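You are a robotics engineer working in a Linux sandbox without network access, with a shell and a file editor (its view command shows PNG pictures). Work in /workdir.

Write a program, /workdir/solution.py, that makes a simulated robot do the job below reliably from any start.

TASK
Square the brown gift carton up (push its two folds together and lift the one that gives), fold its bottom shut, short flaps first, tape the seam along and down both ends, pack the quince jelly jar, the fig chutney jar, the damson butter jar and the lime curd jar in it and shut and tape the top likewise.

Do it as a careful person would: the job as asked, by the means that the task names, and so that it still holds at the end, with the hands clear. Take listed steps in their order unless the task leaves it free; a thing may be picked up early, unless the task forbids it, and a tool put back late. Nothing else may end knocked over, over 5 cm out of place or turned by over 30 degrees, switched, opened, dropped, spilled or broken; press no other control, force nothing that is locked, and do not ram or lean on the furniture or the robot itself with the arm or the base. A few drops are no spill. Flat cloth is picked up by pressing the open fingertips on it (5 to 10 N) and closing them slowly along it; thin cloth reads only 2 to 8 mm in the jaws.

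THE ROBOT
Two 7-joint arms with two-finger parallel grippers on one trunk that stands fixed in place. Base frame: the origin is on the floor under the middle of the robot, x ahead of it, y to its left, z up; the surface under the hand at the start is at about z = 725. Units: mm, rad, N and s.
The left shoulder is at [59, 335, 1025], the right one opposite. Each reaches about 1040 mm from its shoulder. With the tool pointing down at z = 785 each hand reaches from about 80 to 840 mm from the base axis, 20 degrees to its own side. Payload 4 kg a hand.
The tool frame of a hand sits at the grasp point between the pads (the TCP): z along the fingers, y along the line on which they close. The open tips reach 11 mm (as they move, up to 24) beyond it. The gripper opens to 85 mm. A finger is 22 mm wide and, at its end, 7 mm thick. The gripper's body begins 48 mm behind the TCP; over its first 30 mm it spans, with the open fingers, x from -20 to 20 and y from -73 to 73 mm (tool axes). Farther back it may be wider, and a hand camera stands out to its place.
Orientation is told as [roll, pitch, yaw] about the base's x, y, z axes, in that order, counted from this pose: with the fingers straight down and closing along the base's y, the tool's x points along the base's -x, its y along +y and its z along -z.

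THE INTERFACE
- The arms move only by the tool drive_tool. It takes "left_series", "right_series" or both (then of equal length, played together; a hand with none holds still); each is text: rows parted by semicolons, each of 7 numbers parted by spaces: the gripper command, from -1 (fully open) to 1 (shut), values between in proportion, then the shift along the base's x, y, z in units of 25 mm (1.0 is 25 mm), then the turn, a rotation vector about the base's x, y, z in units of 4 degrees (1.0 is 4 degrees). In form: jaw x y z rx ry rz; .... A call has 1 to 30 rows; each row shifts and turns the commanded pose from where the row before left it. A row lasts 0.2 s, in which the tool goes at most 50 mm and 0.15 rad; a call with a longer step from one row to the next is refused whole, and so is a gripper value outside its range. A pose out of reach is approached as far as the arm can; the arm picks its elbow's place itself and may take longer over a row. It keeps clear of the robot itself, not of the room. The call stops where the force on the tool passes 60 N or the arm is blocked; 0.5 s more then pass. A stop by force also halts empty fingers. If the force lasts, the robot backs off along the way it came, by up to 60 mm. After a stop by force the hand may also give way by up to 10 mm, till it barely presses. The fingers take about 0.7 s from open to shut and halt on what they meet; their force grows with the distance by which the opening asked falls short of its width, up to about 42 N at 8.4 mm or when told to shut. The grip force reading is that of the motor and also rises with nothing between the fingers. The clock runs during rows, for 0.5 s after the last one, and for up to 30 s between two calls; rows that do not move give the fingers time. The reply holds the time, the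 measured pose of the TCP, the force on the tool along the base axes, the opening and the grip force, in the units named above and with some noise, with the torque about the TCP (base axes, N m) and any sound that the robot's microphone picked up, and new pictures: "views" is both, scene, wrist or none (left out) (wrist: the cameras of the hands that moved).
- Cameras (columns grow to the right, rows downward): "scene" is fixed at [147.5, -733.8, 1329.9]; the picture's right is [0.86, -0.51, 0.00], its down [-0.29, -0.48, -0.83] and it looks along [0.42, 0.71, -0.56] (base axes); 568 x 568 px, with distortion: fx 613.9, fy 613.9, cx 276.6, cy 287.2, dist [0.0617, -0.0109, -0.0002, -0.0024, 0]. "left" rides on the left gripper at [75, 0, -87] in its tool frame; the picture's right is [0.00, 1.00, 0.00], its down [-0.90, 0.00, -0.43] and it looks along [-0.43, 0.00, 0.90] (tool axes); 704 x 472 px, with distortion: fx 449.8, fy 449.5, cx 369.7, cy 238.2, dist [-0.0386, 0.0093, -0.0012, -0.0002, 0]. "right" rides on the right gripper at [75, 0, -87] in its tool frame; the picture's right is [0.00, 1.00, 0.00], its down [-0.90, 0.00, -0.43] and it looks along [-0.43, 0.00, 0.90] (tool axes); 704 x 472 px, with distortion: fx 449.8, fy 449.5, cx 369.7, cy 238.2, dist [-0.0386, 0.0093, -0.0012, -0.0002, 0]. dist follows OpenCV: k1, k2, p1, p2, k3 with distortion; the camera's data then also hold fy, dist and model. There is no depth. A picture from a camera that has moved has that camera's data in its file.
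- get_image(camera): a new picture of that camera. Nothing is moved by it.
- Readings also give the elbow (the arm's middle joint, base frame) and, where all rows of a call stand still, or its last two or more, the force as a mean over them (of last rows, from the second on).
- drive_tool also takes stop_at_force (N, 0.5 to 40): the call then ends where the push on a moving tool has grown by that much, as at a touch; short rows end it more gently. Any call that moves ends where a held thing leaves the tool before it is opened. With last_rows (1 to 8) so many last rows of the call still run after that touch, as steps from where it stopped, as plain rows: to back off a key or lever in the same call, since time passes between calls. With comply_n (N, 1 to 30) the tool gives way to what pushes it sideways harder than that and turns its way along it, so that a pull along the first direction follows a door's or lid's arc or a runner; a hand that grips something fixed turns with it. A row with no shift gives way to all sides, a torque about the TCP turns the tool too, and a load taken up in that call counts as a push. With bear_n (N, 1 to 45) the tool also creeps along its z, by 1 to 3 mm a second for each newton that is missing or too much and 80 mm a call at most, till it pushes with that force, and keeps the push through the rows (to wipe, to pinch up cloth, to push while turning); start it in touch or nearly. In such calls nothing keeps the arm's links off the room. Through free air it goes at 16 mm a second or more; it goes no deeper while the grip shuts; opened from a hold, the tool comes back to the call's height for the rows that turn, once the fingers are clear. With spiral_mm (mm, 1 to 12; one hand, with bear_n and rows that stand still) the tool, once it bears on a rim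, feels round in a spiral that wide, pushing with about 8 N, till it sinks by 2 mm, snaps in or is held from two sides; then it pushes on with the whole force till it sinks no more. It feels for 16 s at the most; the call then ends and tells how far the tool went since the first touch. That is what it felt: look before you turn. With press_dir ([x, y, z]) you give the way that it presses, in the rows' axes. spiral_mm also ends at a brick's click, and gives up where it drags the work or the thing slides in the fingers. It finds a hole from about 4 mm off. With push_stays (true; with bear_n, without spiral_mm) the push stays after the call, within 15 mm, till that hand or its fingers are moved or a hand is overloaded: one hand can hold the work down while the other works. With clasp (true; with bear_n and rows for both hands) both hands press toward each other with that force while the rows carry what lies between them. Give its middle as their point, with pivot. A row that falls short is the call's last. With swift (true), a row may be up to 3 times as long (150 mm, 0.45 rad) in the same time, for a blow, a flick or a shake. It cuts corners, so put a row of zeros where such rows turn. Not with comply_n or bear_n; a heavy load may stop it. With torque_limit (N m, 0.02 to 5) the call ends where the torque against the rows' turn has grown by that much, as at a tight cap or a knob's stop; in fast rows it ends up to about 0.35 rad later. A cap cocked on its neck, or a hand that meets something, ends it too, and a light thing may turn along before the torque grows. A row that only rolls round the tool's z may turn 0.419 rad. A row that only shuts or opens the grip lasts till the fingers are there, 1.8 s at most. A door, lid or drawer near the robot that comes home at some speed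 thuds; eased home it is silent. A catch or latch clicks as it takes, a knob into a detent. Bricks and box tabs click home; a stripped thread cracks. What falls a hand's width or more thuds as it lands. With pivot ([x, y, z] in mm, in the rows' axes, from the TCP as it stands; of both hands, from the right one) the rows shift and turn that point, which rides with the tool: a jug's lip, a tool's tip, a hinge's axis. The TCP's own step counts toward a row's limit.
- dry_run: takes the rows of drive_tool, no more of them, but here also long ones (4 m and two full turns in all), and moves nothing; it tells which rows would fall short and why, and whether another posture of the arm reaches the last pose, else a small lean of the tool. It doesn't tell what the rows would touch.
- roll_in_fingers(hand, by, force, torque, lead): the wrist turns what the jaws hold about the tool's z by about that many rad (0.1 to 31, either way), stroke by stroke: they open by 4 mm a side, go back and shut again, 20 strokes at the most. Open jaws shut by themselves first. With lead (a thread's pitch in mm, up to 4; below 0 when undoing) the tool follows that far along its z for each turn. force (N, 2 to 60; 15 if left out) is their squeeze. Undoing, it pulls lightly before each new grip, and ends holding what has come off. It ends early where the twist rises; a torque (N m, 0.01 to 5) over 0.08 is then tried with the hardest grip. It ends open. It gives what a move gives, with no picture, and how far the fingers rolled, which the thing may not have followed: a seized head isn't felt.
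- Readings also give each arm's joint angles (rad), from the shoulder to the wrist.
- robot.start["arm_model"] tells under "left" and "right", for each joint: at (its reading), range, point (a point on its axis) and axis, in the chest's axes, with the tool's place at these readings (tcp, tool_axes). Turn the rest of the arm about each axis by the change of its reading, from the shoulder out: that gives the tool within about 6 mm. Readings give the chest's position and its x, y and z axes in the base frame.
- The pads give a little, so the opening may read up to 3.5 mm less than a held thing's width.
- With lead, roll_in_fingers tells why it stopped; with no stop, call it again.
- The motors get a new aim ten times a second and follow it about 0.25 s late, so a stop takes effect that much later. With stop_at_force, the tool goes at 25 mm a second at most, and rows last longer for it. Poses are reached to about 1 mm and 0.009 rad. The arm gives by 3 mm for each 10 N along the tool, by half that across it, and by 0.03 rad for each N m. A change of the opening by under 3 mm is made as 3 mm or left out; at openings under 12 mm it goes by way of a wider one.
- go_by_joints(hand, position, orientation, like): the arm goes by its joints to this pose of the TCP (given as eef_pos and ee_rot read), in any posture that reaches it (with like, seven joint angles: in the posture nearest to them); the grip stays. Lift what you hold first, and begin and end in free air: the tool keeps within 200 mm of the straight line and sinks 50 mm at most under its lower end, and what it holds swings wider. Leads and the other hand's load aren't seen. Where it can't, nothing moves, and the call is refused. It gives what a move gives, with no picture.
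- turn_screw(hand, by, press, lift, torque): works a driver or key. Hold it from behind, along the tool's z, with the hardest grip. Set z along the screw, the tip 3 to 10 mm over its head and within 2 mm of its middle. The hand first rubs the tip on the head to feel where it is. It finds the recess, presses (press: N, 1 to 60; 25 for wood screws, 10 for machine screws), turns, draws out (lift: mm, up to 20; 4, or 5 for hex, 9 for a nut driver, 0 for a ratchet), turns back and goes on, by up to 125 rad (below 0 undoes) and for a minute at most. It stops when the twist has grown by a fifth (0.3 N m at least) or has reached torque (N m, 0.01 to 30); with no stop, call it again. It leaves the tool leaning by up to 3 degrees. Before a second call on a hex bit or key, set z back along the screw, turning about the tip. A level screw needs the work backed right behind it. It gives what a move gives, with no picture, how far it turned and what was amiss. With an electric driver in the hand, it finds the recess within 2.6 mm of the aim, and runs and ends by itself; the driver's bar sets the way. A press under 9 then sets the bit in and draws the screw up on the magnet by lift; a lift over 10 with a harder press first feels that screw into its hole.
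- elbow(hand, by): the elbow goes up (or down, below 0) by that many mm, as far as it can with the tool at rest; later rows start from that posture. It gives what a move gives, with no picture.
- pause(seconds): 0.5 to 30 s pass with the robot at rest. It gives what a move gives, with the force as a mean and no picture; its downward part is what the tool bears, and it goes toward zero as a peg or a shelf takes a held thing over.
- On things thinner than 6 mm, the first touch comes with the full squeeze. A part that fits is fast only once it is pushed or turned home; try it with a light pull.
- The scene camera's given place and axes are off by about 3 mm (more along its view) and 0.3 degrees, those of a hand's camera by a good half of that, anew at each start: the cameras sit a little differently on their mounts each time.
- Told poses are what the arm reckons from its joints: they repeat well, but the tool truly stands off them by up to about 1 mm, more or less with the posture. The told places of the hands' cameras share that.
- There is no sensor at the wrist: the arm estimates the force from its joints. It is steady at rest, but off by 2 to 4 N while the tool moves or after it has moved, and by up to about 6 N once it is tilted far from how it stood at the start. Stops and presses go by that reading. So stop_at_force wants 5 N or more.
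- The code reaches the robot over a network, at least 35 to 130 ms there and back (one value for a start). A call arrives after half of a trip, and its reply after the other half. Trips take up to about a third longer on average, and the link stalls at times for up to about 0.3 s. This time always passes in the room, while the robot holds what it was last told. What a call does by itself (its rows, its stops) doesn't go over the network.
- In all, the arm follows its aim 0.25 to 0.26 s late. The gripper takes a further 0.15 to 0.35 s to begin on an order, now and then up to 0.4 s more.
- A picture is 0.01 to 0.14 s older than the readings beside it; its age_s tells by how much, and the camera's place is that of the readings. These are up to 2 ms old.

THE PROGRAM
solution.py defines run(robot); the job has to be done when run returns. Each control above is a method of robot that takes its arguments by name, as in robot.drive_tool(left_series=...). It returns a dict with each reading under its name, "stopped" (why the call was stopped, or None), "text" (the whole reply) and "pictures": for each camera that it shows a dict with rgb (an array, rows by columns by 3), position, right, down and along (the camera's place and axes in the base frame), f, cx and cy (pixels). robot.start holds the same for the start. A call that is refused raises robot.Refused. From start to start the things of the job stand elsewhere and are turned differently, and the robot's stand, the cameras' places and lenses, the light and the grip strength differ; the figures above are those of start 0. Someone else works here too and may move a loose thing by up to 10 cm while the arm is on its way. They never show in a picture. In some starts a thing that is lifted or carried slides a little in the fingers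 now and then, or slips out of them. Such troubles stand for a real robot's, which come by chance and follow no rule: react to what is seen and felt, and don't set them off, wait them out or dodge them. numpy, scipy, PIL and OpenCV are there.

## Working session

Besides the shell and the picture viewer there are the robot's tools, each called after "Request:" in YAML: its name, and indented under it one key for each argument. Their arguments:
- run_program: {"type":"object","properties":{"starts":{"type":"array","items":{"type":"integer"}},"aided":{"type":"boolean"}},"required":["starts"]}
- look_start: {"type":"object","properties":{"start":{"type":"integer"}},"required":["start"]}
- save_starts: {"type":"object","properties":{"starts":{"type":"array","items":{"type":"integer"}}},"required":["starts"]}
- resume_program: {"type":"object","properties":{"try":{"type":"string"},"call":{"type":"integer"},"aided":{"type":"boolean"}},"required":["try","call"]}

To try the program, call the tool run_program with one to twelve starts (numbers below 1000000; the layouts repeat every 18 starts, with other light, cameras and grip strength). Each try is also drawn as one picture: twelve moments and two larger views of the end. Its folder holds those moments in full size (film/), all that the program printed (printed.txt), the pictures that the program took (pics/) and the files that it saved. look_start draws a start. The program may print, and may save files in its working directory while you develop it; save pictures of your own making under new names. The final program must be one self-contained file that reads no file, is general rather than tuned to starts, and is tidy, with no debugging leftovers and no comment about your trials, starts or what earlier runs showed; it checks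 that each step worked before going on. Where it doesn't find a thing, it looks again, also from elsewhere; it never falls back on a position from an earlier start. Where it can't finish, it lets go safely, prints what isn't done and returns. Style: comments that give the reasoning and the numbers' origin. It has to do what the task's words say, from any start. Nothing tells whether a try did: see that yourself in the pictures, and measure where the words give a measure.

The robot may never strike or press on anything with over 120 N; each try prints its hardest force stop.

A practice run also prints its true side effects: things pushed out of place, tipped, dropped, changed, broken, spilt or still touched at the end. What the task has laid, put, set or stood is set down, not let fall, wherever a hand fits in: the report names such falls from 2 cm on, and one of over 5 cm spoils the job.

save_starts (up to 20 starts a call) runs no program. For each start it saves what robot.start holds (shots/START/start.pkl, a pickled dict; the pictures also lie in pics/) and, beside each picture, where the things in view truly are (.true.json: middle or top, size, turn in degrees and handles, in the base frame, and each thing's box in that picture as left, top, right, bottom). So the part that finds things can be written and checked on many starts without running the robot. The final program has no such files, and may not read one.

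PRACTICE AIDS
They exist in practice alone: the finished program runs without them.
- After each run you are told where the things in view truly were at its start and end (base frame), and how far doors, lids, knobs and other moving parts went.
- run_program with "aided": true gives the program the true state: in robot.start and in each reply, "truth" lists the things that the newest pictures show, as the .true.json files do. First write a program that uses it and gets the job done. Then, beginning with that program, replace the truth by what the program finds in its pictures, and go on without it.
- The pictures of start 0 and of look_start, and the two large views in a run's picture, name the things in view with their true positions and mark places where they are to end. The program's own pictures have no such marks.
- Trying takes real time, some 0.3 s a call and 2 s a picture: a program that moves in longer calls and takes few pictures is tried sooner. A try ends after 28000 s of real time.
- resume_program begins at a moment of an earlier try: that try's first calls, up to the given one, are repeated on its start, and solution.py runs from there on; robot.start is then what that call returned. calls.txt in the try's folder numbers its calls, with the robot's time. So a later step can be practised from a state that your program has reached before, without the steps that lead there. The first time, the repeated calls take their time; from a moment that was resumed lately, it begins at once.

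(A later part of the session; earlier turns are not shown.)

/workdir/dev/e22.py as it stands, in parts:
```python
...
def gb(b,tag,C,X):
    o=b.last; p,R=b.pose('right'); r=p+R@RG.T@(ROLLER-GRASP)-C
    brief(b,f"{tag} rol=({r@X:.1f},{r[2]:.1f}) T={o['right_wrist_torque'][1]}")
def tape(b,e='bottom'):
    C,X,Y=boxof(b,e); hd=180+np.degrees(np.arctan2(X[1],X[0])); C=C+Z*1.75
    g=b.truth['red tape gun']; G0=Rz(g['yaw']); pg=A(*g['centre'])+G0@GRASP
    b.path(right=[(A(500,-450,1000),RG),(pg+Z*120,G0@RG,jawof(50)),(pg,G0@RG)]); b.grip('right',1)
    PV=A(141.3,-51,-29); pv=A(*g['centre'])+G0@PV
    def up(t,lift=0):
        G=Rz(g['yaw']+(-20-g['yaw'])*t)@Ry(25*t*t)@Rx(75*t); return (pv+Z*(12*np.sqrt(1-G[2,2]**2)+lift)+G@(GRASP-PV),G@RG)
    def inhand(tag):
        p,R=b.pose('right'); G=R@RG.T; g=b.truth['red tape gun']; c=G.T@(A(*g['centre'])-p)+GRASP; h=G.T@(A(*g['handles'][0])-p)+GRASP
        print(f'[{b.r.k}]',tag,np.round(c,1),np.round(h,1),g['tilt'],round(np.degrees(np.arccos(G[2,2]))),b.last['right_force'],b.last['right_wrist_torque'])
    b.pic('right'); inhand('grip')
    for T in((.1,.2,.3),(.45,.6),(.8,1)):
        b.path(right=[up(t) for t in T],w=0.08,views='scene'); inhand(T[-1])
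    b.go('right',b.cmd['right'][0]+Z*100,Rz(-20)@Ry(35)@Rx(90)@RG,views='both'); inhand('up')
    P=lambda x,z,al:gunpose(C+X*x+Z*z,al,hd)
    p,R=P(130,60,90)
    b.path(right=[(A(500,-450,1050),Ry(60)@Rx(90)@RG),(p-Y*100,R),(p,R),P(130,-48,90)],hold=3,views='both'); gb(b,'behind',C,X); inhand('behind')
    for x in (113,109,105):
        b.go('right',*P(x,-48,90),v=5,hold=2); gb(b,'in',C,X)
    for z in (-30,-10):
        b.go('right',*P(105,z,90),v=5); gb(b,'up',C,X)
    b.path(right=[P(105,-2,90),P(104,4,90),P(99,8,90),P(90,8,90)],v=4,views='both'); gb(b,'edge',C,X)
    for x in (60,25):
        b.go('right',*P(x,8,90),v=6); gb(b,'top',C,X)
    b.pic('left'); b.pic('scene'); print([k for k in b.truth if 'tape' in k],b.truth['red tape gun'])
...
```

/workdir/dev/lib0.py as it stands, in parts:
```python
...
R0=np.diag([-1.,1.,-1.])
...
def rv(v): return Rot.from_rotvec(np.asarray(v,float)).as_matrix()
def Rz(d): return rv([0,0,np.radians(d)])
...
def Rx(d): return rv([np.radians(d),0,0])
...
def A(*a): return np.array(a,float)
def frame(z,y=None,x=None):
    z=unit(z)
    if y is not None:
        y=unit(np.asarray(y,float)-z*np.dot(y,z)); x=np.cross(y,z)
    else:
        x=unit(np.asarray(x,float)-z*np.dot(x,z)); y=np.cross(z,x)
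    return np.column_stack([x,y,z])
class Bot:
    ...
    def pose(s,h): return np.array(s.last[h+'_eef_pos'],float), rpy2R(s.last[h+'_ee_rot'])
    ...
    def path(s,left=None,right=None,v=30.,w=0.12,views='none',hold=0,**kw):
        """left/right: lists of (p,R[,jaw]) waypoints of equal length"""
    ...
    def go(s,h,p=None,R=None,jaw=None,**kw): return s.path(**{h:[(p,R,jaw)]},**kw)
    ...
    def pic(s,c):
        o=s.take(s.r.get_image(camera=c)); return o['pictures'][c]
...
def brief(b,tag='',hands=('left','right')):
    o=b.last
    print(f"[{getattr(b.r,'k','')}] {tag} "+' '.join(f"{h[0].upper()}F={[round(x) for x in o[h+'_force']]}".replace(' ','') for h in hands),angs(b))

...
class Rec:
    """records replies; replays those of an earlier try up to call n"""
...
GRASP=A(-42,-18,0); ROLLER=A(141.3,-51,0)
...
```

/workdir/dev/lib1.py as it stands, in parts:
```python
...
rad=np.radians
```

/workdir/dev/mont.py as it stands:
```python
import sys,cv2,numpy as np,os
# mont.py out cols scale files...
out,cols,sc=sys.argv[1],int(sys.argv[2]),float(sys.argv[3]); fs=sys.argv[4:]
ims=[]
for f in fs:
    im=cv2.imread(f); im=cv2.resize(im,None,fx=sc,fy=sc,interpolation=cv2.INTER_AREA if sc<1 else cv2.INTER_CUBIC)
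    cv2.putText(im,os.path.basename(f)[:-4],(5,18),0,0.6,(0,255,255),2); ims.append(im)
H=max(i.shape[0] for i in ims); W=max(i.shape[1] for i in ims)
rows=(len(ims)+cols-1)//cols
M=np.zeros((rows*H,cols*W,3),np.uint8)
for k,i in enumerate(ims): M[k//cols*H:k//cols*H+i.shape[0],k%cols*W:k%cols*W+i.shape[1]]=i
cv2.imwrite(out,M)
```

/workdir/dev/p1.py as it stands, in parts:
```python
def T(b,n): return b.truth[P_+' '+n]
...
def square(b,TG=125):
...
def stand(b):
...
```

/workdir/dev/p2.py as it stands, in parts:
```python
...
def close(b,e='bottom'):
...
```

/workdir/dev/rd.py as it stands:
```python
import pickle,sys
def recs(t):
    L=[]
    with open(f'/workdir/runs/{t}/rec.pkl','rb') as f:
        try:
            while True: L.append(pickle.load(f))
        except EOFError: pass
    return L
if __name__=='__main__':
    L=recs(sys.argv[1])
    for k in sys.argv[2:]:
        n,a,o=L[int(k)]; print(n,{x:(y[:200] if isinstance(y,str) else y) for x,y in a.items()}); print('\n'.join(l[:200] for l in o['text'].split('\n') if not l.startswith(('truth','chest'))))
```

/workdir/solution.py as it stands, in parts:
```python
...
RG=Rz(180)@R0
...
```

```bash
cd /workdir; ls runs/032_start17/pics | grep png | tail -8; python dev/rd.py 032_start17 78 79 80 81 | grep -E "right_(grip|ee_rot|wrist)|heard" | cut -c1-100; python dev/mont.py tmp/m.png 2 0.9 $(ls runs/032_start17/pics/*_scene.png | tail -1) $(ls runs/032_start17/pics/*_right.png | tail -1)
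```

```text
105_right.png
105_scene.png
106_right.png
106_scene.png
112_right.png
112_scene.png
115_left.png
116_scene.png
right_ee_rot: [-1.817, -1.557, -2.874]
right_wrist_torque: [-0.18, -0.35, -0.37]
right_grip_width: 22.1
right_grip_force: 25.7
right_ee_rot: [-1.751, -1.539, -2.943]
right_wrist_torque: [-0.05, -0.69, -0.3]
right_grip_width: 22.3
right_grip_force: 25.7
heard: rip
right_ee_rot: [-1.688, -1.538, -3.007]
right_wrist_torque: [0.07, -0.95, -0.41]
right_grip_width: 25.9
right_grip_force: 25.9
right_ee_rot: [-1.655, -1.529, -3.041]
right_wrist_torque: [0.0, -1.26, -0.47]
right_grip_width: 30.8
right_grip_force: 25.9
```

View /workdir/tmp/m.png

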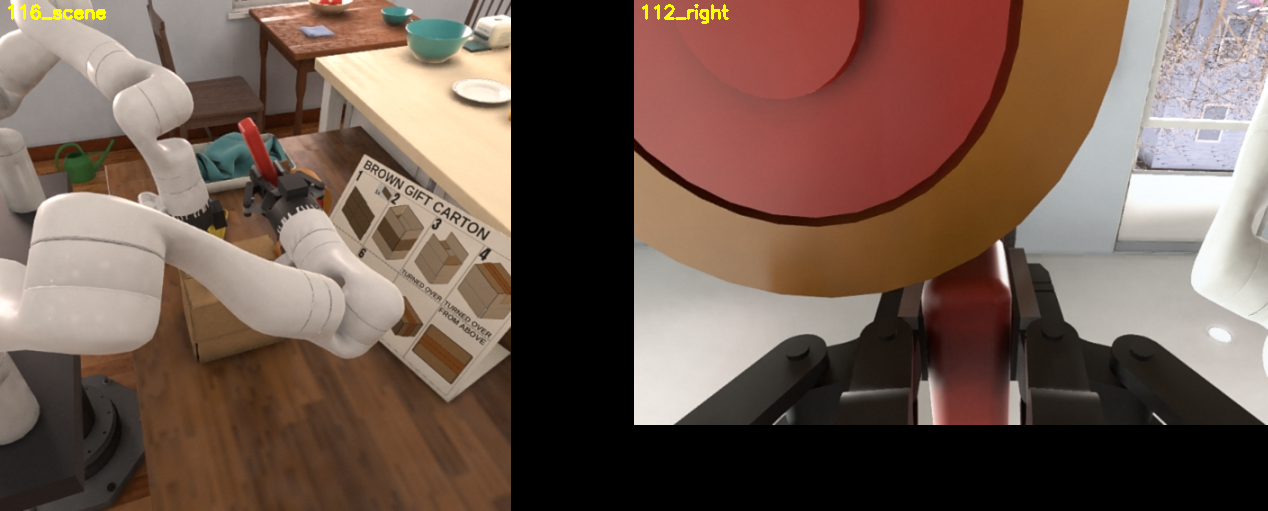

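```bash
cd /workdir/dev; python - <<'EOF'
s=open('e22.py').read()
i=s.index("    b.path(right=[P(105,-2,90)")
s=s[:i]+"""    b.path(right=[P(105,0,90),P(105,8,90),P(102,12,90),P(95,12,90)],v=4); gb(b,'edge',C,X)
    for x in (80,60,25):
        b.go('right',*P(x,11,90),v=6); gb(b,'top',C,X)
    b.pic('scene'); inhand('top')
    p,R=b.cmd['left']
    b.go('left',p+Z*60,views='scene'); gb(b,'L up',C,X)
    RV=frame(A(0.5,-0.6,-0.45),x=Z)
    b.path(left=[(p+Z*80+Y*120,R),(C+X*-40+Y*170+Z*40,frame(A(0.45,-0.6,-0.65),x=A(0,-1,0)))],views='both'); gb(b,'L look',C,X)
def run(robot):
    b=Bot(Rec(robot,'032_start17',78)); square(b); stand(b); close(b); tape(b)
"""
open('e22.py','w').write(s)
EOF
cat lib0.py lib1.py p1.py p2.py e22.py > ../solution.py
```

```text
(no output)
```

Request:
resume_program:
  try: "032_start17"
  call: 78
  aided: true

```text
start 17: the program ran to its end; ended at 206 s after 7 calls; force stops 0; side effects: pc gun is still touched; picture: runs/033_start17/film.png
truly, at the start (base frame, mm): brown gift carton middle [478.0, -160.0, 727.0], turned -97.0 degrees; quince jelly jar middle [424.0, 155.0, 760.0], turned -123.0 degrees; brown gift carton inside top [436.0, -154.0, 798.0], turned -97.0 degrees; fig chutney jar middle [393.0, 75.0, 760.0], turned -114.0 degrees; damson butter jar middle [508.0, 123.0, 760.0], turned -105.0 degrees; lime curd jar middle [476.0, 42.0, 760.0], turned -96.0 degrees; yellow jar tray middle [450.0, 99.0, 731.0], turned -111.0 degrees; brown gift carton back wall middle [460.0, -298.0, 736.0], turned to 178.0 degrees (shut 90.0, open 0.0); brown gift carton left wall middle [481.0, -135.0, 733.0], turned to 2.0 degrees (shut 90.0, open 0.0); brown gift carton left top flap middle [560.0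, -145.0, 733.0], turned to 0.0 degrees (shut 90.0, open 0.0); brown gift carton back top flap middle [543.0, -309.0, 736.0], turned to 0.0 degrees (shut 90.0, open 0.0); brown gift carton front top flap middle [561.0, -171.0, 727.0], turned to 0.0 degrees (shut 90.0, open 0.0); brown gift carton right wall middle [457.0, -324.0, 729.0], turned to 2.0 degrees (shut 90.0, open 0.0); brown gift carton right top flap middle [536.0, -334.0, 729.0], turned to -0.0 degrees (shut 90.0, open 0.0); brown gift carton left bottom flap middle [402.0, -124.0, 733.0], turned to 0.0 degrees (shut 90.0, open 0.0); brown gift carton back bottom flap middle [377.0, -288.0, 736.0], turned to 0.0 degrees (shut 90.0, open 0.0)
truly, at the end (base frame, mm): brown gift carton middle [492.0, -306.0, 844.0], turned 2.0 degrees; quince jelly jar middle [424.0, 155.0, 760.0], turned -123.0 degrees; brown gift carton inside top [490.0, -234.0, 886.0], turned 2.0 degrees; damson butter jar middle [508.0, 123.0, 760.0], turned -105.0 degrees; lime curd jar middle [476.0, 42.0, 760.0], turned -96.0 degrees; red tape gun middle [570.0, -233.0, 1047.0], turned 148.0 degrees; brown gift carton back wall middle [495.0, -162.0, 844.0], turned to 92.8 degrees (shut 90.0, open 0.0); brown gift carton back bottom flap middle [496.0, -198.0, 892.0], turned to 90.3 degrees (shut 90.0, open 0.0); brown gift carton left bottom flap middle [432.0, -237.0, 888.0], turned to 90.0 degrees (shut 90.0, open 0.0); brown gift carton left wall middle [397.0, -236.0, 844.0], turned to 87.2 degrees (shut 90.0, open 0.0); brown gift carton back top flap middle [495.0, -162.0, 760.0], turned to 0.4 degrees (shut 90.0, open 0.0); brown gift carton front bottom flap middle [491.0, -270.0, 892.0], turned to 90.3 degrees (shut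 90.0, open 0.0); brown gift carton left top flap middle [396.0, -236.0, 764.0], turned to -1.0 degrees (shut 90.0, open 0.0); yellow jar tray middle [450.0, 99.0, 731.0], turned -111.0 degrees; brown gift carton front top flap middle [492.0, -305.0, 760.0], turned to 1.1 degrees (shut 90.0, open 0.0); parcel leaflet middle [839.0, -294.0, 858.0], turned -72.0 degrees
truly, parts that move: brown gift carton back wall turns from 90 (shut) to 0 (open) degrees: 178 at the start, 92.8 to 178 on the way, 92.8 at the end; brown gift carton left wall turns from 90 (shut) to 0 (open) degrees: 2 at the start, 2 to 87.2 on the way, 87.2 at the end; brown gift carton left top flap turns from 90 (shut) to 0 (open) degrees: 0 at the start, -1 to 0 on the way, -1 at the end; brown gift carton back top flap turns from 90 (shut) to 0 (open) degrees: 0 at the start, 0 to 0.4 on the way, 0.4 at the end; brown gift carton front top flap turns from 90 (shut) to 0 (open) degrees: 0 at the start, 0 to 1.9 on the way, 1.1 at the end; brown gift carton right wall turns from 90 (shut) to 0 (open) degrees: 2 at the start, 2 to 87.2 on the way, 87.2 at the end; brown gift carton right top flap turns from 90 (shut) to 0 (open) degrees: -0 at the start, -0 to -0 on the way, -0 at the end; brown gift carton left bottom flap turns from 90 (shut) to 0 (open) degrees: 0 at the start, 0 to 90 on the way, 90 at the end
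[78] up rol=(109.5,-10.8) T=-0.35 LF=[2,0,10] RF=[1,0,-3] c=[492, -306, 844] yaw=2 tilt=90 LW=87 BW=93 b:90,90,90,89 t:-1,-0,2,-0 
   # heard: rip
[79] edge rol=(98.3,12.2) T=-0.11 LF=[3,0,9] RF=[1,1,2] c=[492, -306, 844] yaw=2 tilt=90 LW=87 BW=93 b:90,90,90,90 t:-1,-0,1,-0 
[80] top rol=(80.8,13.0) T=0.23 LF=[3,0,9] RF=[-2,0,6] c=[492, -306, 844] yaw=2 tilt=90 LW=87 BW=93 b:90,90,90,90 t:-1,-0,1,-0 
   # heard: rip
[81] top rol=(61.1,12.7) T=0.22 LF=[3,0,9] RF=[-1,1,5] c=[492, -306, 844] yaw=2 tilt=90 LW=87 BW=93 b:90,90,90,90 t:-1,-0,1,-0 
   # heard: rip, rip
[82] top rol=(25.8,11.9) T=0.15 LF=[3,0,9] RF=[0,1,4] c=[492, -306, 844] yaw=2 tilt=90 LW=87 BW=93 b:90,90,90,90 t:-1,-0,1,-0 
[83] top [-0.1 -0.5  0.3] [-93.1 -17.7   0.6] 90 90 [-0.2, 1.0, 4.1] [0.12, 0.15, -0.17]
[84] L up rol=(25.6,12.0) T=0.17 LF=[1,0,0] RF=[0,1,4] c=[492, -306, 844] yaw=2 tilt=90 LW=87 BW=93 b:90,90,90,90 t:-1,-0,1,-0 
[85] L look rol=(25.3,11.9) T=0.29 LF=[2,0,-2] RF=[-1,2,4] c=[492, -306, 844] yaw=2 tilt=90 LW=87 BW=93 b:90,90,90,90 t:-1,-0,1,0
```

```bash
cd /workdir; python dev/mont.py tmp/m.png 1 1.3 $(ls runs/033_start17/pics/*_left.png | tail -1)
```

```text
(no output)
```

View /workdir/tmp/m.png

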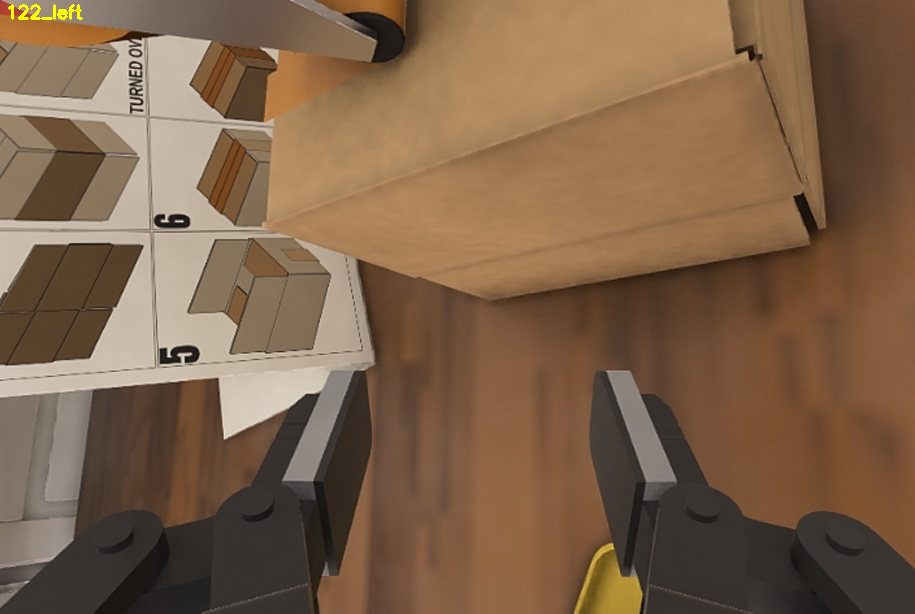

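```bash
cd /workdir/dev; python - <<'EOF'
s=open('e22.py').read()
i=s.index("    RV=frame(A(0.5")
s=s[:i]+"""    RL=rv(X*rad(-40))@frame(-Z,x=-X); tip=C-X*65+Y*50
    pl=tip-RL@A(0,7,24)
    b.path(left=[(pl+Z*60+Y*20,RL,1),(pl+Z*6,RL)]); b.go('left',pl-Z*10,stop_at_force=10); gb(b,'L side',C,X)
    b.path(right=[P(0,11,75),P(-40,10.5,60),P(-85,10,40)],v=8); gb(b,'top',C,X)
    b.path(right=[P(-97,10,38),P(-104,7,38),P(-107,0,38),P(-106,-10,38)],v=4); gb(b,'edge',C,X); b.pic('left')
    for z in(-35,-65): b.go('right',*P(-106,z,38),v=6); gb(b,'down',C,X)
    b.pic('left')
    for al in(45,50,55,60):
        b.go('right',*P(-106,-65,al),w=0.04,hold=1); gb(b,f'al{al}',C,X)
    b.pic('left')
    for x in(-115,-130,-150):
        b.go('right',*P(x,-65,60),v=5); gb(b,f'off',C,X); b.pic('left')
    print([k for k in b.truth if 'tape' in k or 'strip' in k]); inhand('end')
def run(robot):
    b=Bot(Rec(robot,'033_start17',84)); square(b); stand(b); close(b); tape(b)
"""
open('e22.py','w').write(s)
EOF
cat lib0.py lib1.py p1.py p2.py e22.py > ../solution.py
```

```text
(no output)
```

Request:
resume_program:
  try: "033_start17"
  call: 84
  aided: true

```text
start 17: the program ran to its end; ended at 231 s after 20 calls; force stops 0; side effects: pc carton back bottom is still touched; pc gun is still touched; picture: runs/034_start17/film.png
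truly, at the start (base frame, mm): brown gift carton middle [478.0, -160.0, 727.0], turned -97.0 degrees; quince jelly jar middle [424.0, 155.0, 760.0], turned -123.0 degrees; brown gift carton inside top [436.0, -154.0, 798.0], turned -97.0 degrees; fig chutney jar middle [393.0, 75.0, 760.0], turned -114.0 degrees; damson butter jar middle [508.0, 123.0, 760.0], turned -105.0 degrees; lime curd jar middle [476.0, 42.0, 760.0], turned -96.0 degrees; yellow jar tray middle [450.0, 99.0, 731.0], turned -111.0 degrees; brown gift carton back wall middle [460.0, -298.0, 736.0], turned to 178.0 degrees (shut 90.0, open 0.0); brown gift carton left wall middle [481.0, -135.0, 733.0], turned to 2.0 degrees (shut 90.0, open 0.0); brown gift carton left top flap middle [560.0, -145.0, 733.0], turned to 0.0 degrees (shut 90.0, open 0.0); brown gift carton back top flap middle [543.0, -309.0, 736.0], turned to 0.0 degrees (shut 90.0, open 0.0); brown gift carton front top flap middle [561.0, -171.0, 727.0], turned to 0.0 degrees (shut 90.0, open 0.0); brown gift carton right wall middle [457.0, -324.0, 729.0], turned to 2.0 degrees (shut 90.0, open 0.0); brown gift carton right top flap middle [536.0, -334.0, 729.0], turned to -0.0 degrees (shut 90.0, open 0.0); brown gift carton left bottom flap middle [402.0, -124.0, 733.0], turned to 0.0 degrees (shut 90.0, open 0.0); brown gift carton back bottom flap middle [377.0, -288.0, 736.0], turned to 0.0 degrees (shut 90.0, open 0.0)
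truly, at the end (base frame, mm): brown gift carton middle [508.0, -300.0, 845.0], turned 7.0 degrees; quince jelly jar middle [424.0, 155.0, 760.0], turned -123.0 degrees; brown gift carton inside top [499.0, -229.0, 887.0], turned 7.0 degrees; fig chutney jar middle [393.0, 75.0, 760.0], turned -114.0 degrees; damson butter jar middle [508.0, 123.0, 760.0], turned -105.0 degrees; lime curd jar middle [476.0, 42.0, 760.0], turned -96.0 degrees; brown gift carton left bottom flap middle [442.0, -237.0, 889.0], turned to 90.0 degrees (shut 90.0, open 0.0); red tape gun middle [317.0, -242.0, 976.0], turned -3.0 degrees; brown gift carton back bottom flap middle [501.0, -192.0, 893.0], turned to 90.3 degrees (shut 90.0, open 0.0); brown gift carton left wall middle [407.0, -239.0, 844.0], turned to 87.2 degrees (shut 90.0, open 0.0); brown gift carton back wall middle [498.0, -156.0, 845.0], turned to 92.8 degrees (shut 90.0, open 0.0); brown gift carton front bottom flap middle [503.0, -264.0, 893.0], turned to 90.3 degrees (shut 90.0, open 0.0); brown gift carton right bottom flap middle [563.0, -220.0, 890.0], turned to 90.0 degrees (shut 90.0, open 0.0); brown gift carton left top flap middle [407.0, -239.0, 764.0], turned to -1.0 degrees (shut 90.0, open 0.0); brown gift carton back top flap middle [499.0, -156.0, 761.0], turned to -0.2 degrees (shut 90.0, open 0.0); brown gift carton right wall middle [599.0, -217.0, 846.0], turned to 87.2 degrees (shut 90.0, open 0.0)
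truly, parts that move: brown gift carton back wall turns from 90 (shut) to 0 (open) degrees: 178 at the start, 92.8 to 178 on the way, 92.8 at the end; brown gift carton left wall turns from 90 (shut) to 0 (open) degrees: 2 at the start, 2 to 87.2 on the way, 87.2 at the end; brown gift carton left top flap turns from 90 (shut) to 0 (open) degrees: 0 at the start, -1 to 0 on the way, -1 at the end; brown gift carton back top flap turns from 90 (shut) to 0 (open) degrees: 0 at the start, -0.5 to 0 on the way, -0.2 at the end; brown gift carton front top flap turns from 90 (shut) to 0 (open) degrees: 0 at the start, 0 to 1.9 on the way, 0.2 at the end; brown gift carton right wall turns from 90 (shut) to 0 (open) degrees: 2 at the start, 2 to 87.2 on the way, 87.2 at the end; brown gift carton right top flap turns from 90 (shut) to 0 (open) degrees: -0 at the start, -0 to -0 on the way, -0 at the end; brown gift carton left bottom flap turns from 90 (shut) to 0 (open) degrees: 0 at the start, 0 to 90 on the way, 90 at the end
[84] L up rol=(25.6,12.0) T=0.17 LF=[1,0,0] RF=[0,1,4] c=[492, -306, 844] yaw=2 tilt=90 LW=87 BW=93 b:90,90,90,90 t:-1,-0,1,-0 
[86] L side rol=(25.3,11.9) T=0.33 LF=[0,0,8] RF=[-1,0,4] c=[492, -306, 844] yaw=2 tilt=90 LW=87 BW=93 b:90,90,90,90 t:-1,-0,2,-0 
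   # heard: rip, rip, rip, rip
   # heard: rip
[88] top rol=(-83.5,10.0) T=0.01 LF=[0,-1,8] RF=[-2,1,1] c=[492, -307, 844] yaw=2 tilt=90 LW=87 BW=93 b:90,90,90,90 t:-1,-0,2,-0 
   # heard: rip
[89] edge rol=(-108.6,-13.6) T=0.66 LF=[0,-1,8] RF=[-5,0,-3] c=[492, -307, 844] yaw=2 tilt=90 LW=87 BW=93 b:90,90,90,90 t:-1,-0,2,-0 
[91] down rol=(-108.5,-39.2) T=0.65 LF=[0,0,8] RF=[-4,0,-2] c=[492, -307, 844] yaw=2 tilt=90 LW=87 BW=93 b:90,90,90,90 t:-1,-0,2,-0 
[92] down rol=(-108.8,-68.5) T=0.68 LF=[0,0,8] RF=[-4,0,-2] c=[492, -307, 844] yaw=2 tilt=90 LW=87 BW=93 b:90,90,90,90 t:-1,-0,2,-0 
[94] al45 rol=(-108.0,-67.5) T=0.69 LF=[0,-1,8] RF=[-5,0,-3] c=[492, -307, 844] yaw=2 tilt=90 LW=87 BW=93 b:90,90,90,90 t:-1,-0,2,-0 
[95] al50 rol=(-108.0,-65.2) T=0.58 LF=[2,0,8] RF=[-7,0,0] c=[496, -305, 844] yaw=3 tilt=90 LW=87 BW=93 b:90,90,90,90 t:-1,-0,1,-0 
[96] al55 rol=(-110.4,-65.1) T=0.73 LF=[4,0,8] RF=[-9,0,1] c=[502, -303, 844] yaw=4 tilt=90 LW=87 BW=93 b:90,90,90,90 
[97] al60 rol=(-112.1,-63.7) T=0.63 LF=[6,0,8] RF=[-11,0,4] c=[509, -300, 844] yaw=7 tilt=90 LW=87 BW=93 b:90,90,90,90 
[99] off rol=(-114.5,-66.2) T=0.4 LF=[3,2,8] RF=[-3,1,-2] c=[508, -300, 845] yaw=7 tilt=90 LW=87 BW=93 b:90,90,90,90 
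[101] off rol=(-129.7,-65.4) T=0.26 LF=[2,2,8] RF=[-1,1,-2] c=[508, -300, 845] yaw=7 tilt=90 LW=87 BW=93 b:90,90,90,90 
[103] off rol=(-148.8,-65.5) T=0.23 LF=[2,2,8] RF=[-2,1,-2] c=[508, -300, 845] yaw=7 tilt=90 LW=87 BW=93 b:90,90,90,90 
['red tape gun']
[104] end [-0.6 -1.2  2.4] [-94.2 -17.5  -1.4] 88 90 [-1.7, 0.7, -2.1] [0.02, 0.23, -0.24]
```

```bash
cd /workdir; python dev/mont.py tmp/m.png 2 0.8 $(ls runs/034_start17/pics/*_left.png | tail -6 | sed -n '1p;2p;3p;6p')
```

```text
(no output)
```

View /workdir/tmp/m.png

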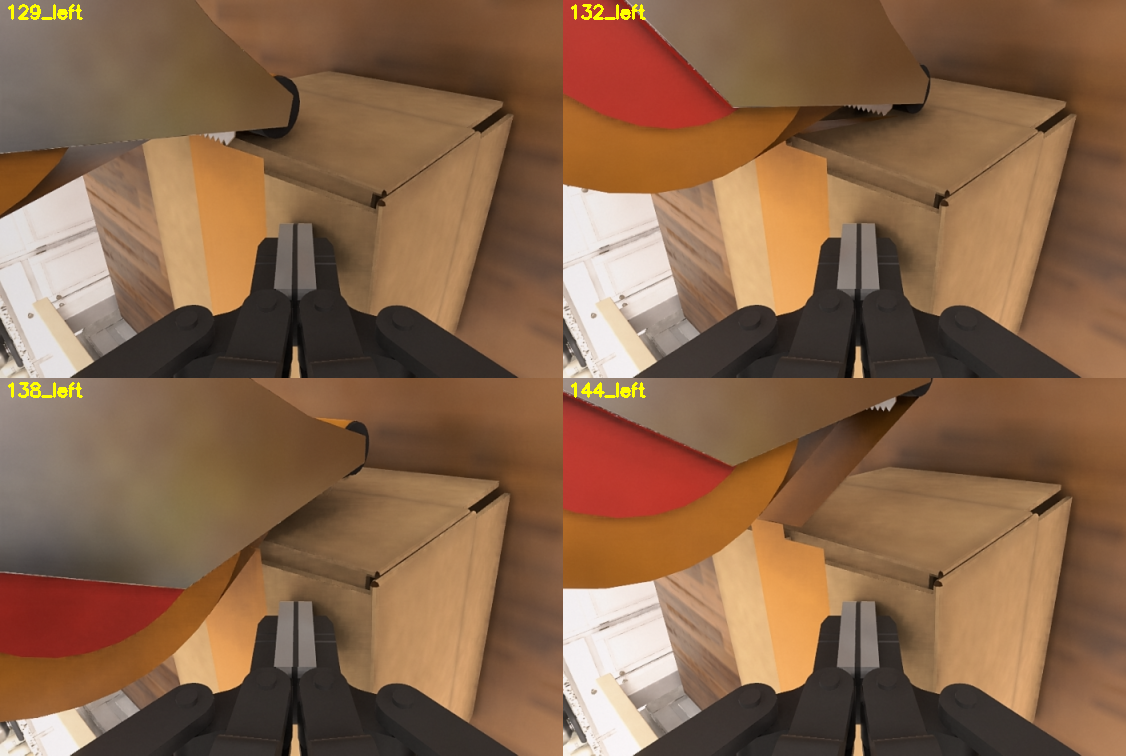

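```bash
cd /workdir/dev; python - <<'EOF'
s=open('e22.py').read()
i=s.index("def run(")
open('p3.py','w').write(s[:i])
EOF
cat > e23.py <<'EOF'
def run(robot):
    b=Bot(Rec(robot,'034_start17',104)); square(b); stand(b); close(b); tape(b)
    p,R=b.cmd['right']; b.go('right',p+A(40,-200,80))
    p,R=b.cmd['left']
    b.path(left=[(p+Z*80,R),(A(520,-60,1000),Rx(-20)@Rz(90)@R0,-1),(A(620,-100,960),Rx(-20)@Rz(179)@R0)],views='both'); brief(b,'look')
EOF
cat lib0.py lib1.py p1.py p2.py p3.py e23.py > ../solution.py
```

```text
(no output)
```

Request:
resume_program:
  try: "034_start17"
  call: 104
  aided: true

```text
start 17: the program ran to its end; ended at 242 s after 2 calls; force stops 0; side effects: pc gun is still touched; picture: runs/035_start17/film.png
truly, at the start (base frame, mm): brown gift carton middle [478.0, -160.0, 727.0], turned -97.0 degrees; quince jelly jar middle [424.0, 155.0, 760.0], turned -123.0 degrees; brown gift carton inside top [436.0, -154.0, 798.0], turned -97.0 degrees; fig chutney jar middle [393.0, 75.0, 760.0], turned -114.0 degrees; damson butter jar middle [508.0, 123.0, 760.0], turned -105.0 degrees; lime curd jar middle [476.0, 42.0, 760.0], turned -96.0 degrees; yellow jar tray middle [450.0, 99.0, 731.0], turned -111.0 degrees; brown gift carton back wall middle [460.0, -298.0, 736.0], turned to 178.0 degrees (shut 90.0, open 0.0); brown gift carton left wall middle [481.0, -135.0, 733.0], turned to 2.0 degrees (shut 90.0, open 0.0); brown gift carton left top flap middle [560.0, -145.0, 733.0], turned to 0.0 degrees (shut 90.0, open 0.0); brown gift carton back top flap middle [543.0, -309.0, 736.0], turned to 0.0 degrees (shut 90.0, open 0.0); brown gift carton front top flap middle [561.0, -171.0, 727.0],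 turned to 0.0 degrees (shut 90.0, open 0.0); brown gift carton right wall middle [457.0, -324.0, 729.0], turned to 2.0 degrees (shut 90.0, open 0.0); brown gift carton right top flap middle [536.0, -334.0, 729.0], turned to -0.0 degrees (shut 90.0, open 0.0); brown gift carton left bottom flap middle [402.0, -124.0, 733.0], turned to 0.0 degrees (shut 90.0, open 0.0); brown gift carton back bottom flap middle [377.0, -288.0, 736.0], turned to 0.0 degrees (shut 90.0, open 0.0)
truly, at the end (base frame, mm): brown gift carton middle [507.0, -299.0, 844.0], turned 6.0 degrees; quince jelly jar middle [424.0, 155.0, 760.0], turned -123.0 degrees; brown gift carton inside top [499.0, -228.0, 886.0], turned 6.0 degrees; fig chutney jar middle [393.0, 75.0, 760.0], turned -114.0 degrees; damson butter jar middle [508.0, 123.0, 760.0], turned -105.0 degrees; lime curd jar middle [476.0, 42.0, 760.0], turned -96.0 degrees; red tape gun middle [357.0, -442.0, 1056.0], turned -3.0 degrees; brown gift carton right bottom flap middle [563.0, -219.0, 888.0], turned to 90.0 degrees (shut 90.0, open 0.0); brown gift carton back bottom flap middle [502.0, -191.0, 892.0], turned to 90.3 degrees (shut 90.0, open 0.0); brown gift carton right wall middle [599.0, -217.0, 844.0], turned to 87.3 degrees (shut 90.0, open 0.0); brown gift carton back wall middle [498.0, -156.0, 844.0], turned to 92.7 degrees (shut 90.0, open 0.0); brown gift carton front bottom flap middle [503.0, -264.0, 892.0], turned to 90.3 degrees (shut 90.0, open 0.0); brown gift carton right top flap middle [599.0, -217.0, 764.0], turned to -0.0 degrees (shut 90.0, open 0.0); brown gift carton left bottom flap middle [442.0, -236.0, 888.0], turned to 90.0 degrees (shut 90.0, open 0.0); brown gift carton back top flap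 middle [498.0, -156.0, 760.0], turned to 0.6 degrees (shut 90.0, open 0.0); brown gift carton left wall middle [406.0, -238.0, 844.0], turned to 87.3 degrees (shut 90.0, open 0.0)
truly, parts that move: brown gift carton back wall turns from 90 (shut) to 0 (open) degrees: 178 at the start, 92.7 to 178 on the way, 92.7 at the end; brown gift carton left wall turns from 90 (shut) to 0 (open) degrees: 2 at the start, 2 to 87.3 on the way, 87.3 at the end; brown gift carton left top flap turns from 90 (shut) to 0 (open) degrees: 0 at the start, -1 to 0 on the way, -1 at the end; brown gift carton back top flap turns from 90 (shut) to 0 (open) degrees: 0 at the start, -0.3 to 0.6 on the way, 0.6 at the end; brown gift carton front top flap turns from 90 (shut) to 0 (open) degrees: 0 at the start, 0 to 1.9 on the way, 0.2 at the end; brown gift carton right wall turns from 90 (shut) to 0 (open) degrees: 2 at the start, 2 to 87.3 on the way, 87.3 at the end; brown gift carton right top flap turns from 90 (shut) to 0 (open) degrees: -0 at the start, -0 to -0 on the way, -0 at the end; brown gift carton left bottom flap turns from 90 (shut) to 0 (open) degrees: 0 at the start, 0 to 90 on the way, 90 at the end
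['red tape gun']
[104] end [-0.6 -1.2  2.4] [-94.2 -17.5  -1.4] 88 90 [-1.7, 0.7, -2.1] [0.02, 0.23, -0.24]
   # heard: snap
[106] look LF=[0,2,0] RF=[-1,1,-3] c=[507, -299, 844] yaw=6 tilt=90 LW=87 BW=93 b:90,90,90,90
```

```bash
cd /workdir; python dev/mont.py tmp/m.png 2 0.9 $(ls runs/035_start17/pics/*_left.png | tail -1) $(ls runs/035_start17/pics/*_scene.png | tail -1); python dev/rd.py 035_start17 105 106 | grep -iE "heard|drive" | cut -c1-60
```

```text
drive_tool {'views': 'none', 'right_series': '1.0000 0.2000 
heard: snap
drive_tool {'views': 'both', 'left_series': '1.0000 0.0000 0
```

View /workdir/tmp/m.png

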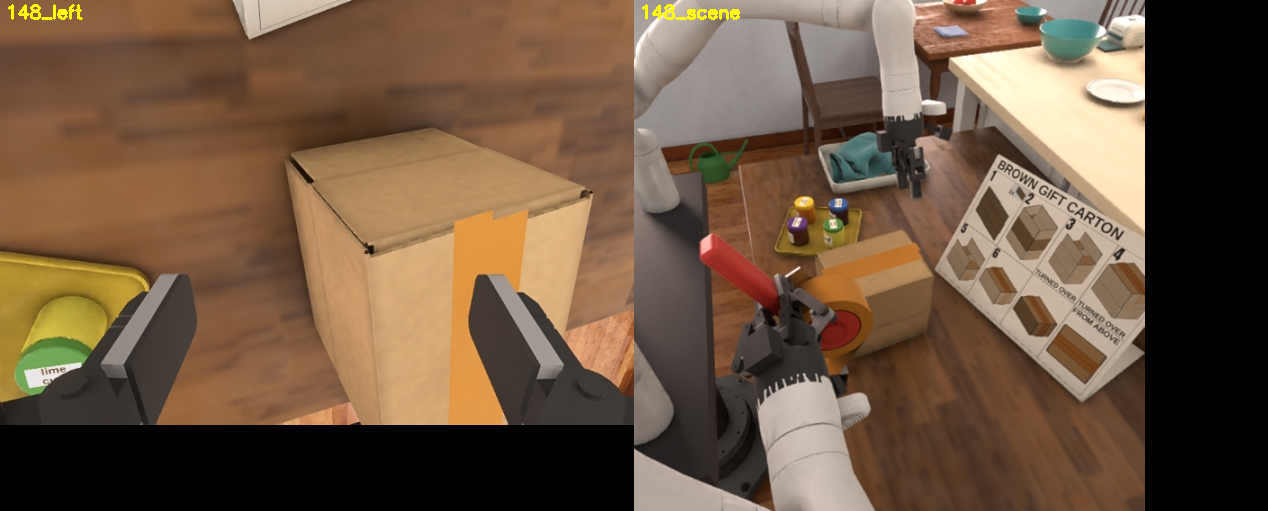

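```bash
cd /workdir/dev; python - <<'EOF'
s=open('e22.py').read()
i=s.index("    b.path(right=[P(-97,10,38)")
s=s[:i]+"""    b.go('left',b.cmd['left'][0]-Z*4,v=2,hold=1); gb(b,'L more',C,X)
    b.path(right=[P(-92,10,20),P(-100,10,20),P(-106,7,20),P(-109,0,20),P(-109,-15,20)],v=4); gb(b,'edge',C,X)
    for x in(-107,-105,-103,-101):
        b.go('right',*P(x,-15,20),v=6,hold=2); gb(b,'in',C,X)
    for z in(-30,-45,-60): b.go('right',*P(-101,z,20),v=4); gb(b,'down',C,X)
    b.go('right',*P(-140,-60,20),v=6); gb(b,'off',C,X); b.pic('left')
def run(robot):
    b=Bot(Rec(robot,'034_start17',88)); square(b); stand(b); close(b); tape(b)
"""
open('e24.py','w').write(s)
EOF
cat lib0.py lib1.py p1.py p2.py e24.py > ../solution.py
```

```text
(no output)
```

Request:
resume_program:
  try: "034_start17"
  call: 88
  aided: true

```text
start 17: the program ran to its end; ended at 235 s after 11 calls; force stops 0; side effects: pc carton back bottom is still touched; pc gun is still touched; picture: runs/036_start17/film.png
truly, at the start (base frame, mm): brown gift carton middle [478.0, -160.0, 727.0], turned -97.0 degrees; quince jelly jar middle [424.0, 155.0, 760.0], turned -123.0 degrees; brown gift carton inside top [436.0, -154.0, 798.0], turned -97.0 degrees; fig chutney jar middle [393.0, 75.0, 760.0], turned -114.0 degrees; damson butter jar middle [508.0, 123.0, 760.0], turned -105.0 degrees; lime curd jar middle [476.0, 42.0, 760.0], turned -96.0 degrees; yellow jar tray middle [450.0, 99.0, 731.0], turned -111.0 degrees; brown gift carton back wall middle [460.0, -298.0, 736.0], turned to 178.0 degrees (shut 90.0, open 0.0); brown gift carton left wall middle [481.0, -135.0, 733.0], turned to 2.0 degrees (shut 90.0, open 0.0); brown gift carton left top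 flap middle [560.0, -145.0, 733.0], turned to 0.0 degrees (shut 90.0, open 0.0); brown gift carton back top flap middle [543.0, -309.0, 736.0], turned to 0.0 degrees (shut 90.0, open 0.0); brown gift carton front top flap middle [561.0, -171.0, 727.0], turned to 0.0 degrees (shut 90.0, open 0.0); brown gift carton right wall middle [457.0, -324.0, 729.0], turned to 2.0 degrees (shut 90.0, open 0.0); brown gift carton right top flap middle [536.0, -334.0, 729.0], turned to -0.0 degrees (shut 90.0, open 0.0); brown gift carton left bottom flap middle [402.0, -124.0, 733.0], turned to 0.0 degrees (shut 90.0, open 0.0); brown gift carton back bottom flap middle [377.0, -288.0, 736.0], turned to 0.0 degrees (shut 90.0, open 0.0)
truly, at the end (base frame, mm): brown gift carton middle [496.0, -307.0, 844.0], turned 2.0 degrees; quince jelly jar middle [424.0, 155.0, 760.0], turned -123.0 degrees; brown gift carton inside top [493.0, -235.0, 886.0], turned 2.0 degrees; fig chutney jar middle [393.0, 75.0, 760.0], turned -114.0 degrees; damson butter jar middle [508.0, 123.0, 760.0], turned -105.0 degrees; lime curd jar middle [476.0, 42.0, 760.0], turned -96.0 degrees; brown gift carton left bottom flap middle [435.0, -239.0, 888.0], turned to 90.0 degrees (shut 90.0, open 0.0); red tape gun middle [238.0, -244.0, 928.0], turned 0.0 degrees; brown gift carton back bottom flap middle [498.0, -199.0, 892.0], turned to 90.3 degrees (shut 90.0, open 0.0); brown gift carton left wall middle [399.0, -239.0, 844.0], turned to 87.3 degrees (shut 90.0, open 0.0); brown gift carton back wall middle [496.0, -163.0, 844.0], turned to 92.7 degrees (shut 90.0, open 0.0); brown gift carton front bottom flap middle [494.0, -271.0, 892.0], turned to 90.3 degrees (shut 90.0, open 0.0); brown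 gift carton right bottom flap middle [557.0, -231.0, 888.0], turned to 90.0 degrees (shut 90.0, open 0.0); brown gift carton left top flap middle [399.0, -239.0, 764.0], turned to -1.0 degrees (shut 90.0, open 0.0); brown gift carton back top flap middle [496.0, -163.0, 760.0], turned to -0.5 degrees (shut 90.0, open 0.0); brown gift carton right wall middle [593.0, -231.0, 844.0], turned to 87.3 degrees (shut 90.0, open 0.0)
truly, parts that move: brown gift carton back wall turns from 90 (shut) to 0 (open) degrees: 178 at the start, 92.7 to 178 on the way, 92.7 at the end; brown gift carton left wall turns from 90 (shut) to 0 (open) degrees: 2 at the start, 2 to 87.3 on the way, 87.3 at the end; brown gift carton left top flap turns from 90 (shut) to 0 (open) degrees: 0 at the start, -1 to 0 on the way, -1 at the end; brown gift carton back top flap turns from 90 (shut) to 0 (open) degrees: 0 at the start, -0.5 to 0 on the way, -0.5 at the end; brown gift carton front top flap turns from 90 (shut) to 0 (open) degrees: 0 at the start, 0 to 2.4 on the way, 2.1 at the end; brown gift carton right wall turns from 90 (shut) to 0 (open) degrees: 2 at the start, 2 to 87.3 on the way, 87.3 at the end; brown gift carton right top flap turns from 90 (shut) to 0 (open) degrees: -0 at the start, -0 to -0 on the way, -0 at the end; brown gift carton left bottom flap turns from 90 (shut) to 0 (open) degrees: 0 at the start, 0 to 90 on the way, 90 at the end
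   # heard: rip
[88] top rol=(-83.5,10.0) T=0.01 LF=[0,-1,8] RF=[-2,1,1] c=[492, -307, 844] yaw=2 tilt=90 LW=87 BW=93 b:90,90,90,90 t:-1,-0,2,-0 
[89] L more rol=(-83.4,10.0) T=0.02 LF=[-1,0,13] RF=[-2,0,1] c=[492, -307, 844] yaw=2 tilt=90 LW=87 BW=93 b:90,90,90,90 t:-1,-0,2,-0 
   # heard: rip
[90] edge rol=(-110.5,-19.3) T=0.54 LF=[-1,0,13] RF=[-4,0,-2] c=[492, -307, 844] yaw=2 tilt=90 LW=87 BW=93 b:90,90,90,90 t:-1,-0,2,-0 
[91] in rol=(-109.3,-18.9) T=0.62 LF=[-1,0,13] RF=[-5,0,-2] c=[492, -307, 844] yaw=2 tilt=90 LW=87 BW=93 b:90,90,90,90 t:-1,-0,2,-0 
   # heard: rip
[92] in rol=(-108.6,-19.6) T=0.73 LF=[0,0,12] RF=[-7,0,-2] c=[493, -307, 844] yaw=2 tilt=90 LW=87 BW=93 b:90,90,90,90 t:-1,-0,2,-0 
[93] in rol=(-107.2,-19.7) T=0.73 LF=[0,0,11] RF=[-8,-1,-2] c=[494, -307, 844] yaw=2 tilt=90 LW=87 BW=93 b:90,90,90,90 t:-1,-0,2,-0 
[94] in rol=(-105.4,-20.3) T=0.9 LF=[0,1,13] RF=[-9,0,-2] c=[495, -307, 844] yaw=2 tilt=90 LW=87 BW=93 b:90,90,90,90 t:-1,-0,2,-0 
[95] down rol=(-105.3,-35.2) T=0.86 LF=[0,1,14] RF=[-7,1,0] c=[495, -307, 844] yaw=2 tilt=90 LW=87 BW=93 b:90,90,90,90 t:-1,-0,2,-0 
   # heard: rip
[96] down rol=(-105.2,-50.3) T=0.87 LF=[0,1,13] RF=[-7,1,-3] c=[496, -307, 844] yaw=2 tilt=90 LW=87 BW=93 b:90,90,90,90 t:-1,-0,2,-0 
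[97] down rol=(-105.2,-65.9) T=0.87 LF=[0,0,13] RF=[-9,0,-2] c=[496, -307, 844] yaw=2 tilt=90 LW=87 BW=93 b:90,90,90,90 t:-1,-0,2,-0 
[98] off rol=(-139.3,-60.4) T=0.36 LF=[0,0,14] RF=[-2,0,-2] c=[496, -307, 844] yaw=2 tilt=90 LW=87 BW=93 b:90,90,90,90 t:-1,-0,2,-0
```

```bash
cd /workdir; python dev/mont.py tmp/m.png 1 0.9 $(ls runs/036_start17/pics/*_left.png | tail -1); python dev/rd.py 036_start17 90 91 92 93 98 | grep -E "right_force|heard"; python dev/rd.py 034_start17 88 89 91 92 | grep -E "right_force|heard"
```

```text
right_force: [-3.7, -0.4, -1.9]
heard: rip
right_force: [-5.3, 0.0, -2.2]
right_force: [-7.2, 0.0, -1.5]
heard: rip
right_force: [-8.0, -0.6, -1.9]
right_force: [-1.6, 0.2, -2.2]
right_force: [-2.2, 0.6, 0.8]
heard: rip
right_force: [-5.0, 0.0, -2.6]
heard: rip
right_force: [-3.5, -0.1, -2.1]
right_force: [-4.3, 0.2, -2.5]
```

View /workdir/tmp/m.png

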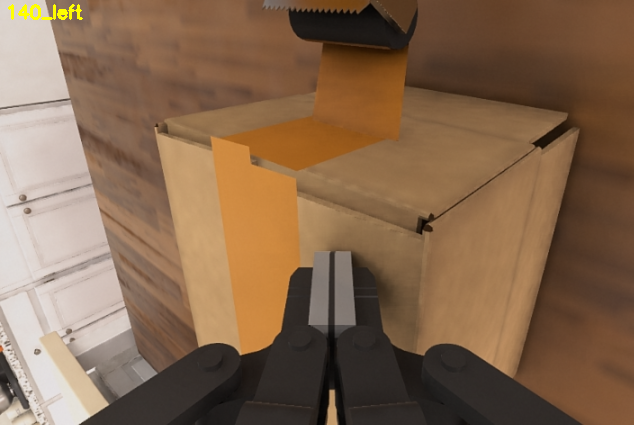

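```bash
cd /workdir/dev; python - <<'EOF'
s=open('e24.py').read()
i=s.index("def run(")
s=s[:i]+"""    def sb(t): p,R=b.pose('right'); r=p+R@RG.T@(ROLLER-GRASP)-C; print(f'[{b.r.k}]',t,round(r@X),round(r[2]),b.last['right_force'])
    for x,z,al in[(-125,-60,40),(-122,-60,55),(-122,-60,65),(-122,-60,75),(-118,-62,75),(-114,-62,75),(-122,-66,75),(-135,-66,80),(-155,-60,80),(-175,-50,80),(-195,-40,80),(-215,-30,80),(-235,-20,80)]:
        o=b.go('right',*P(x,z,al),v=6,w=0.06); sb(al)
        if 'snap' in o['text']: break
    b.pic('left')
def run(robot):
    b=Bot(Rec(robot,'036_start17',99)); square(b); stand(b); close(b); tape(b)
"""
open('e25.py','w').write(s)
EOF
cat lib0.py lib1.py p1.py p2.py e25.py > ../solution.py
```

```text
(no output)
```

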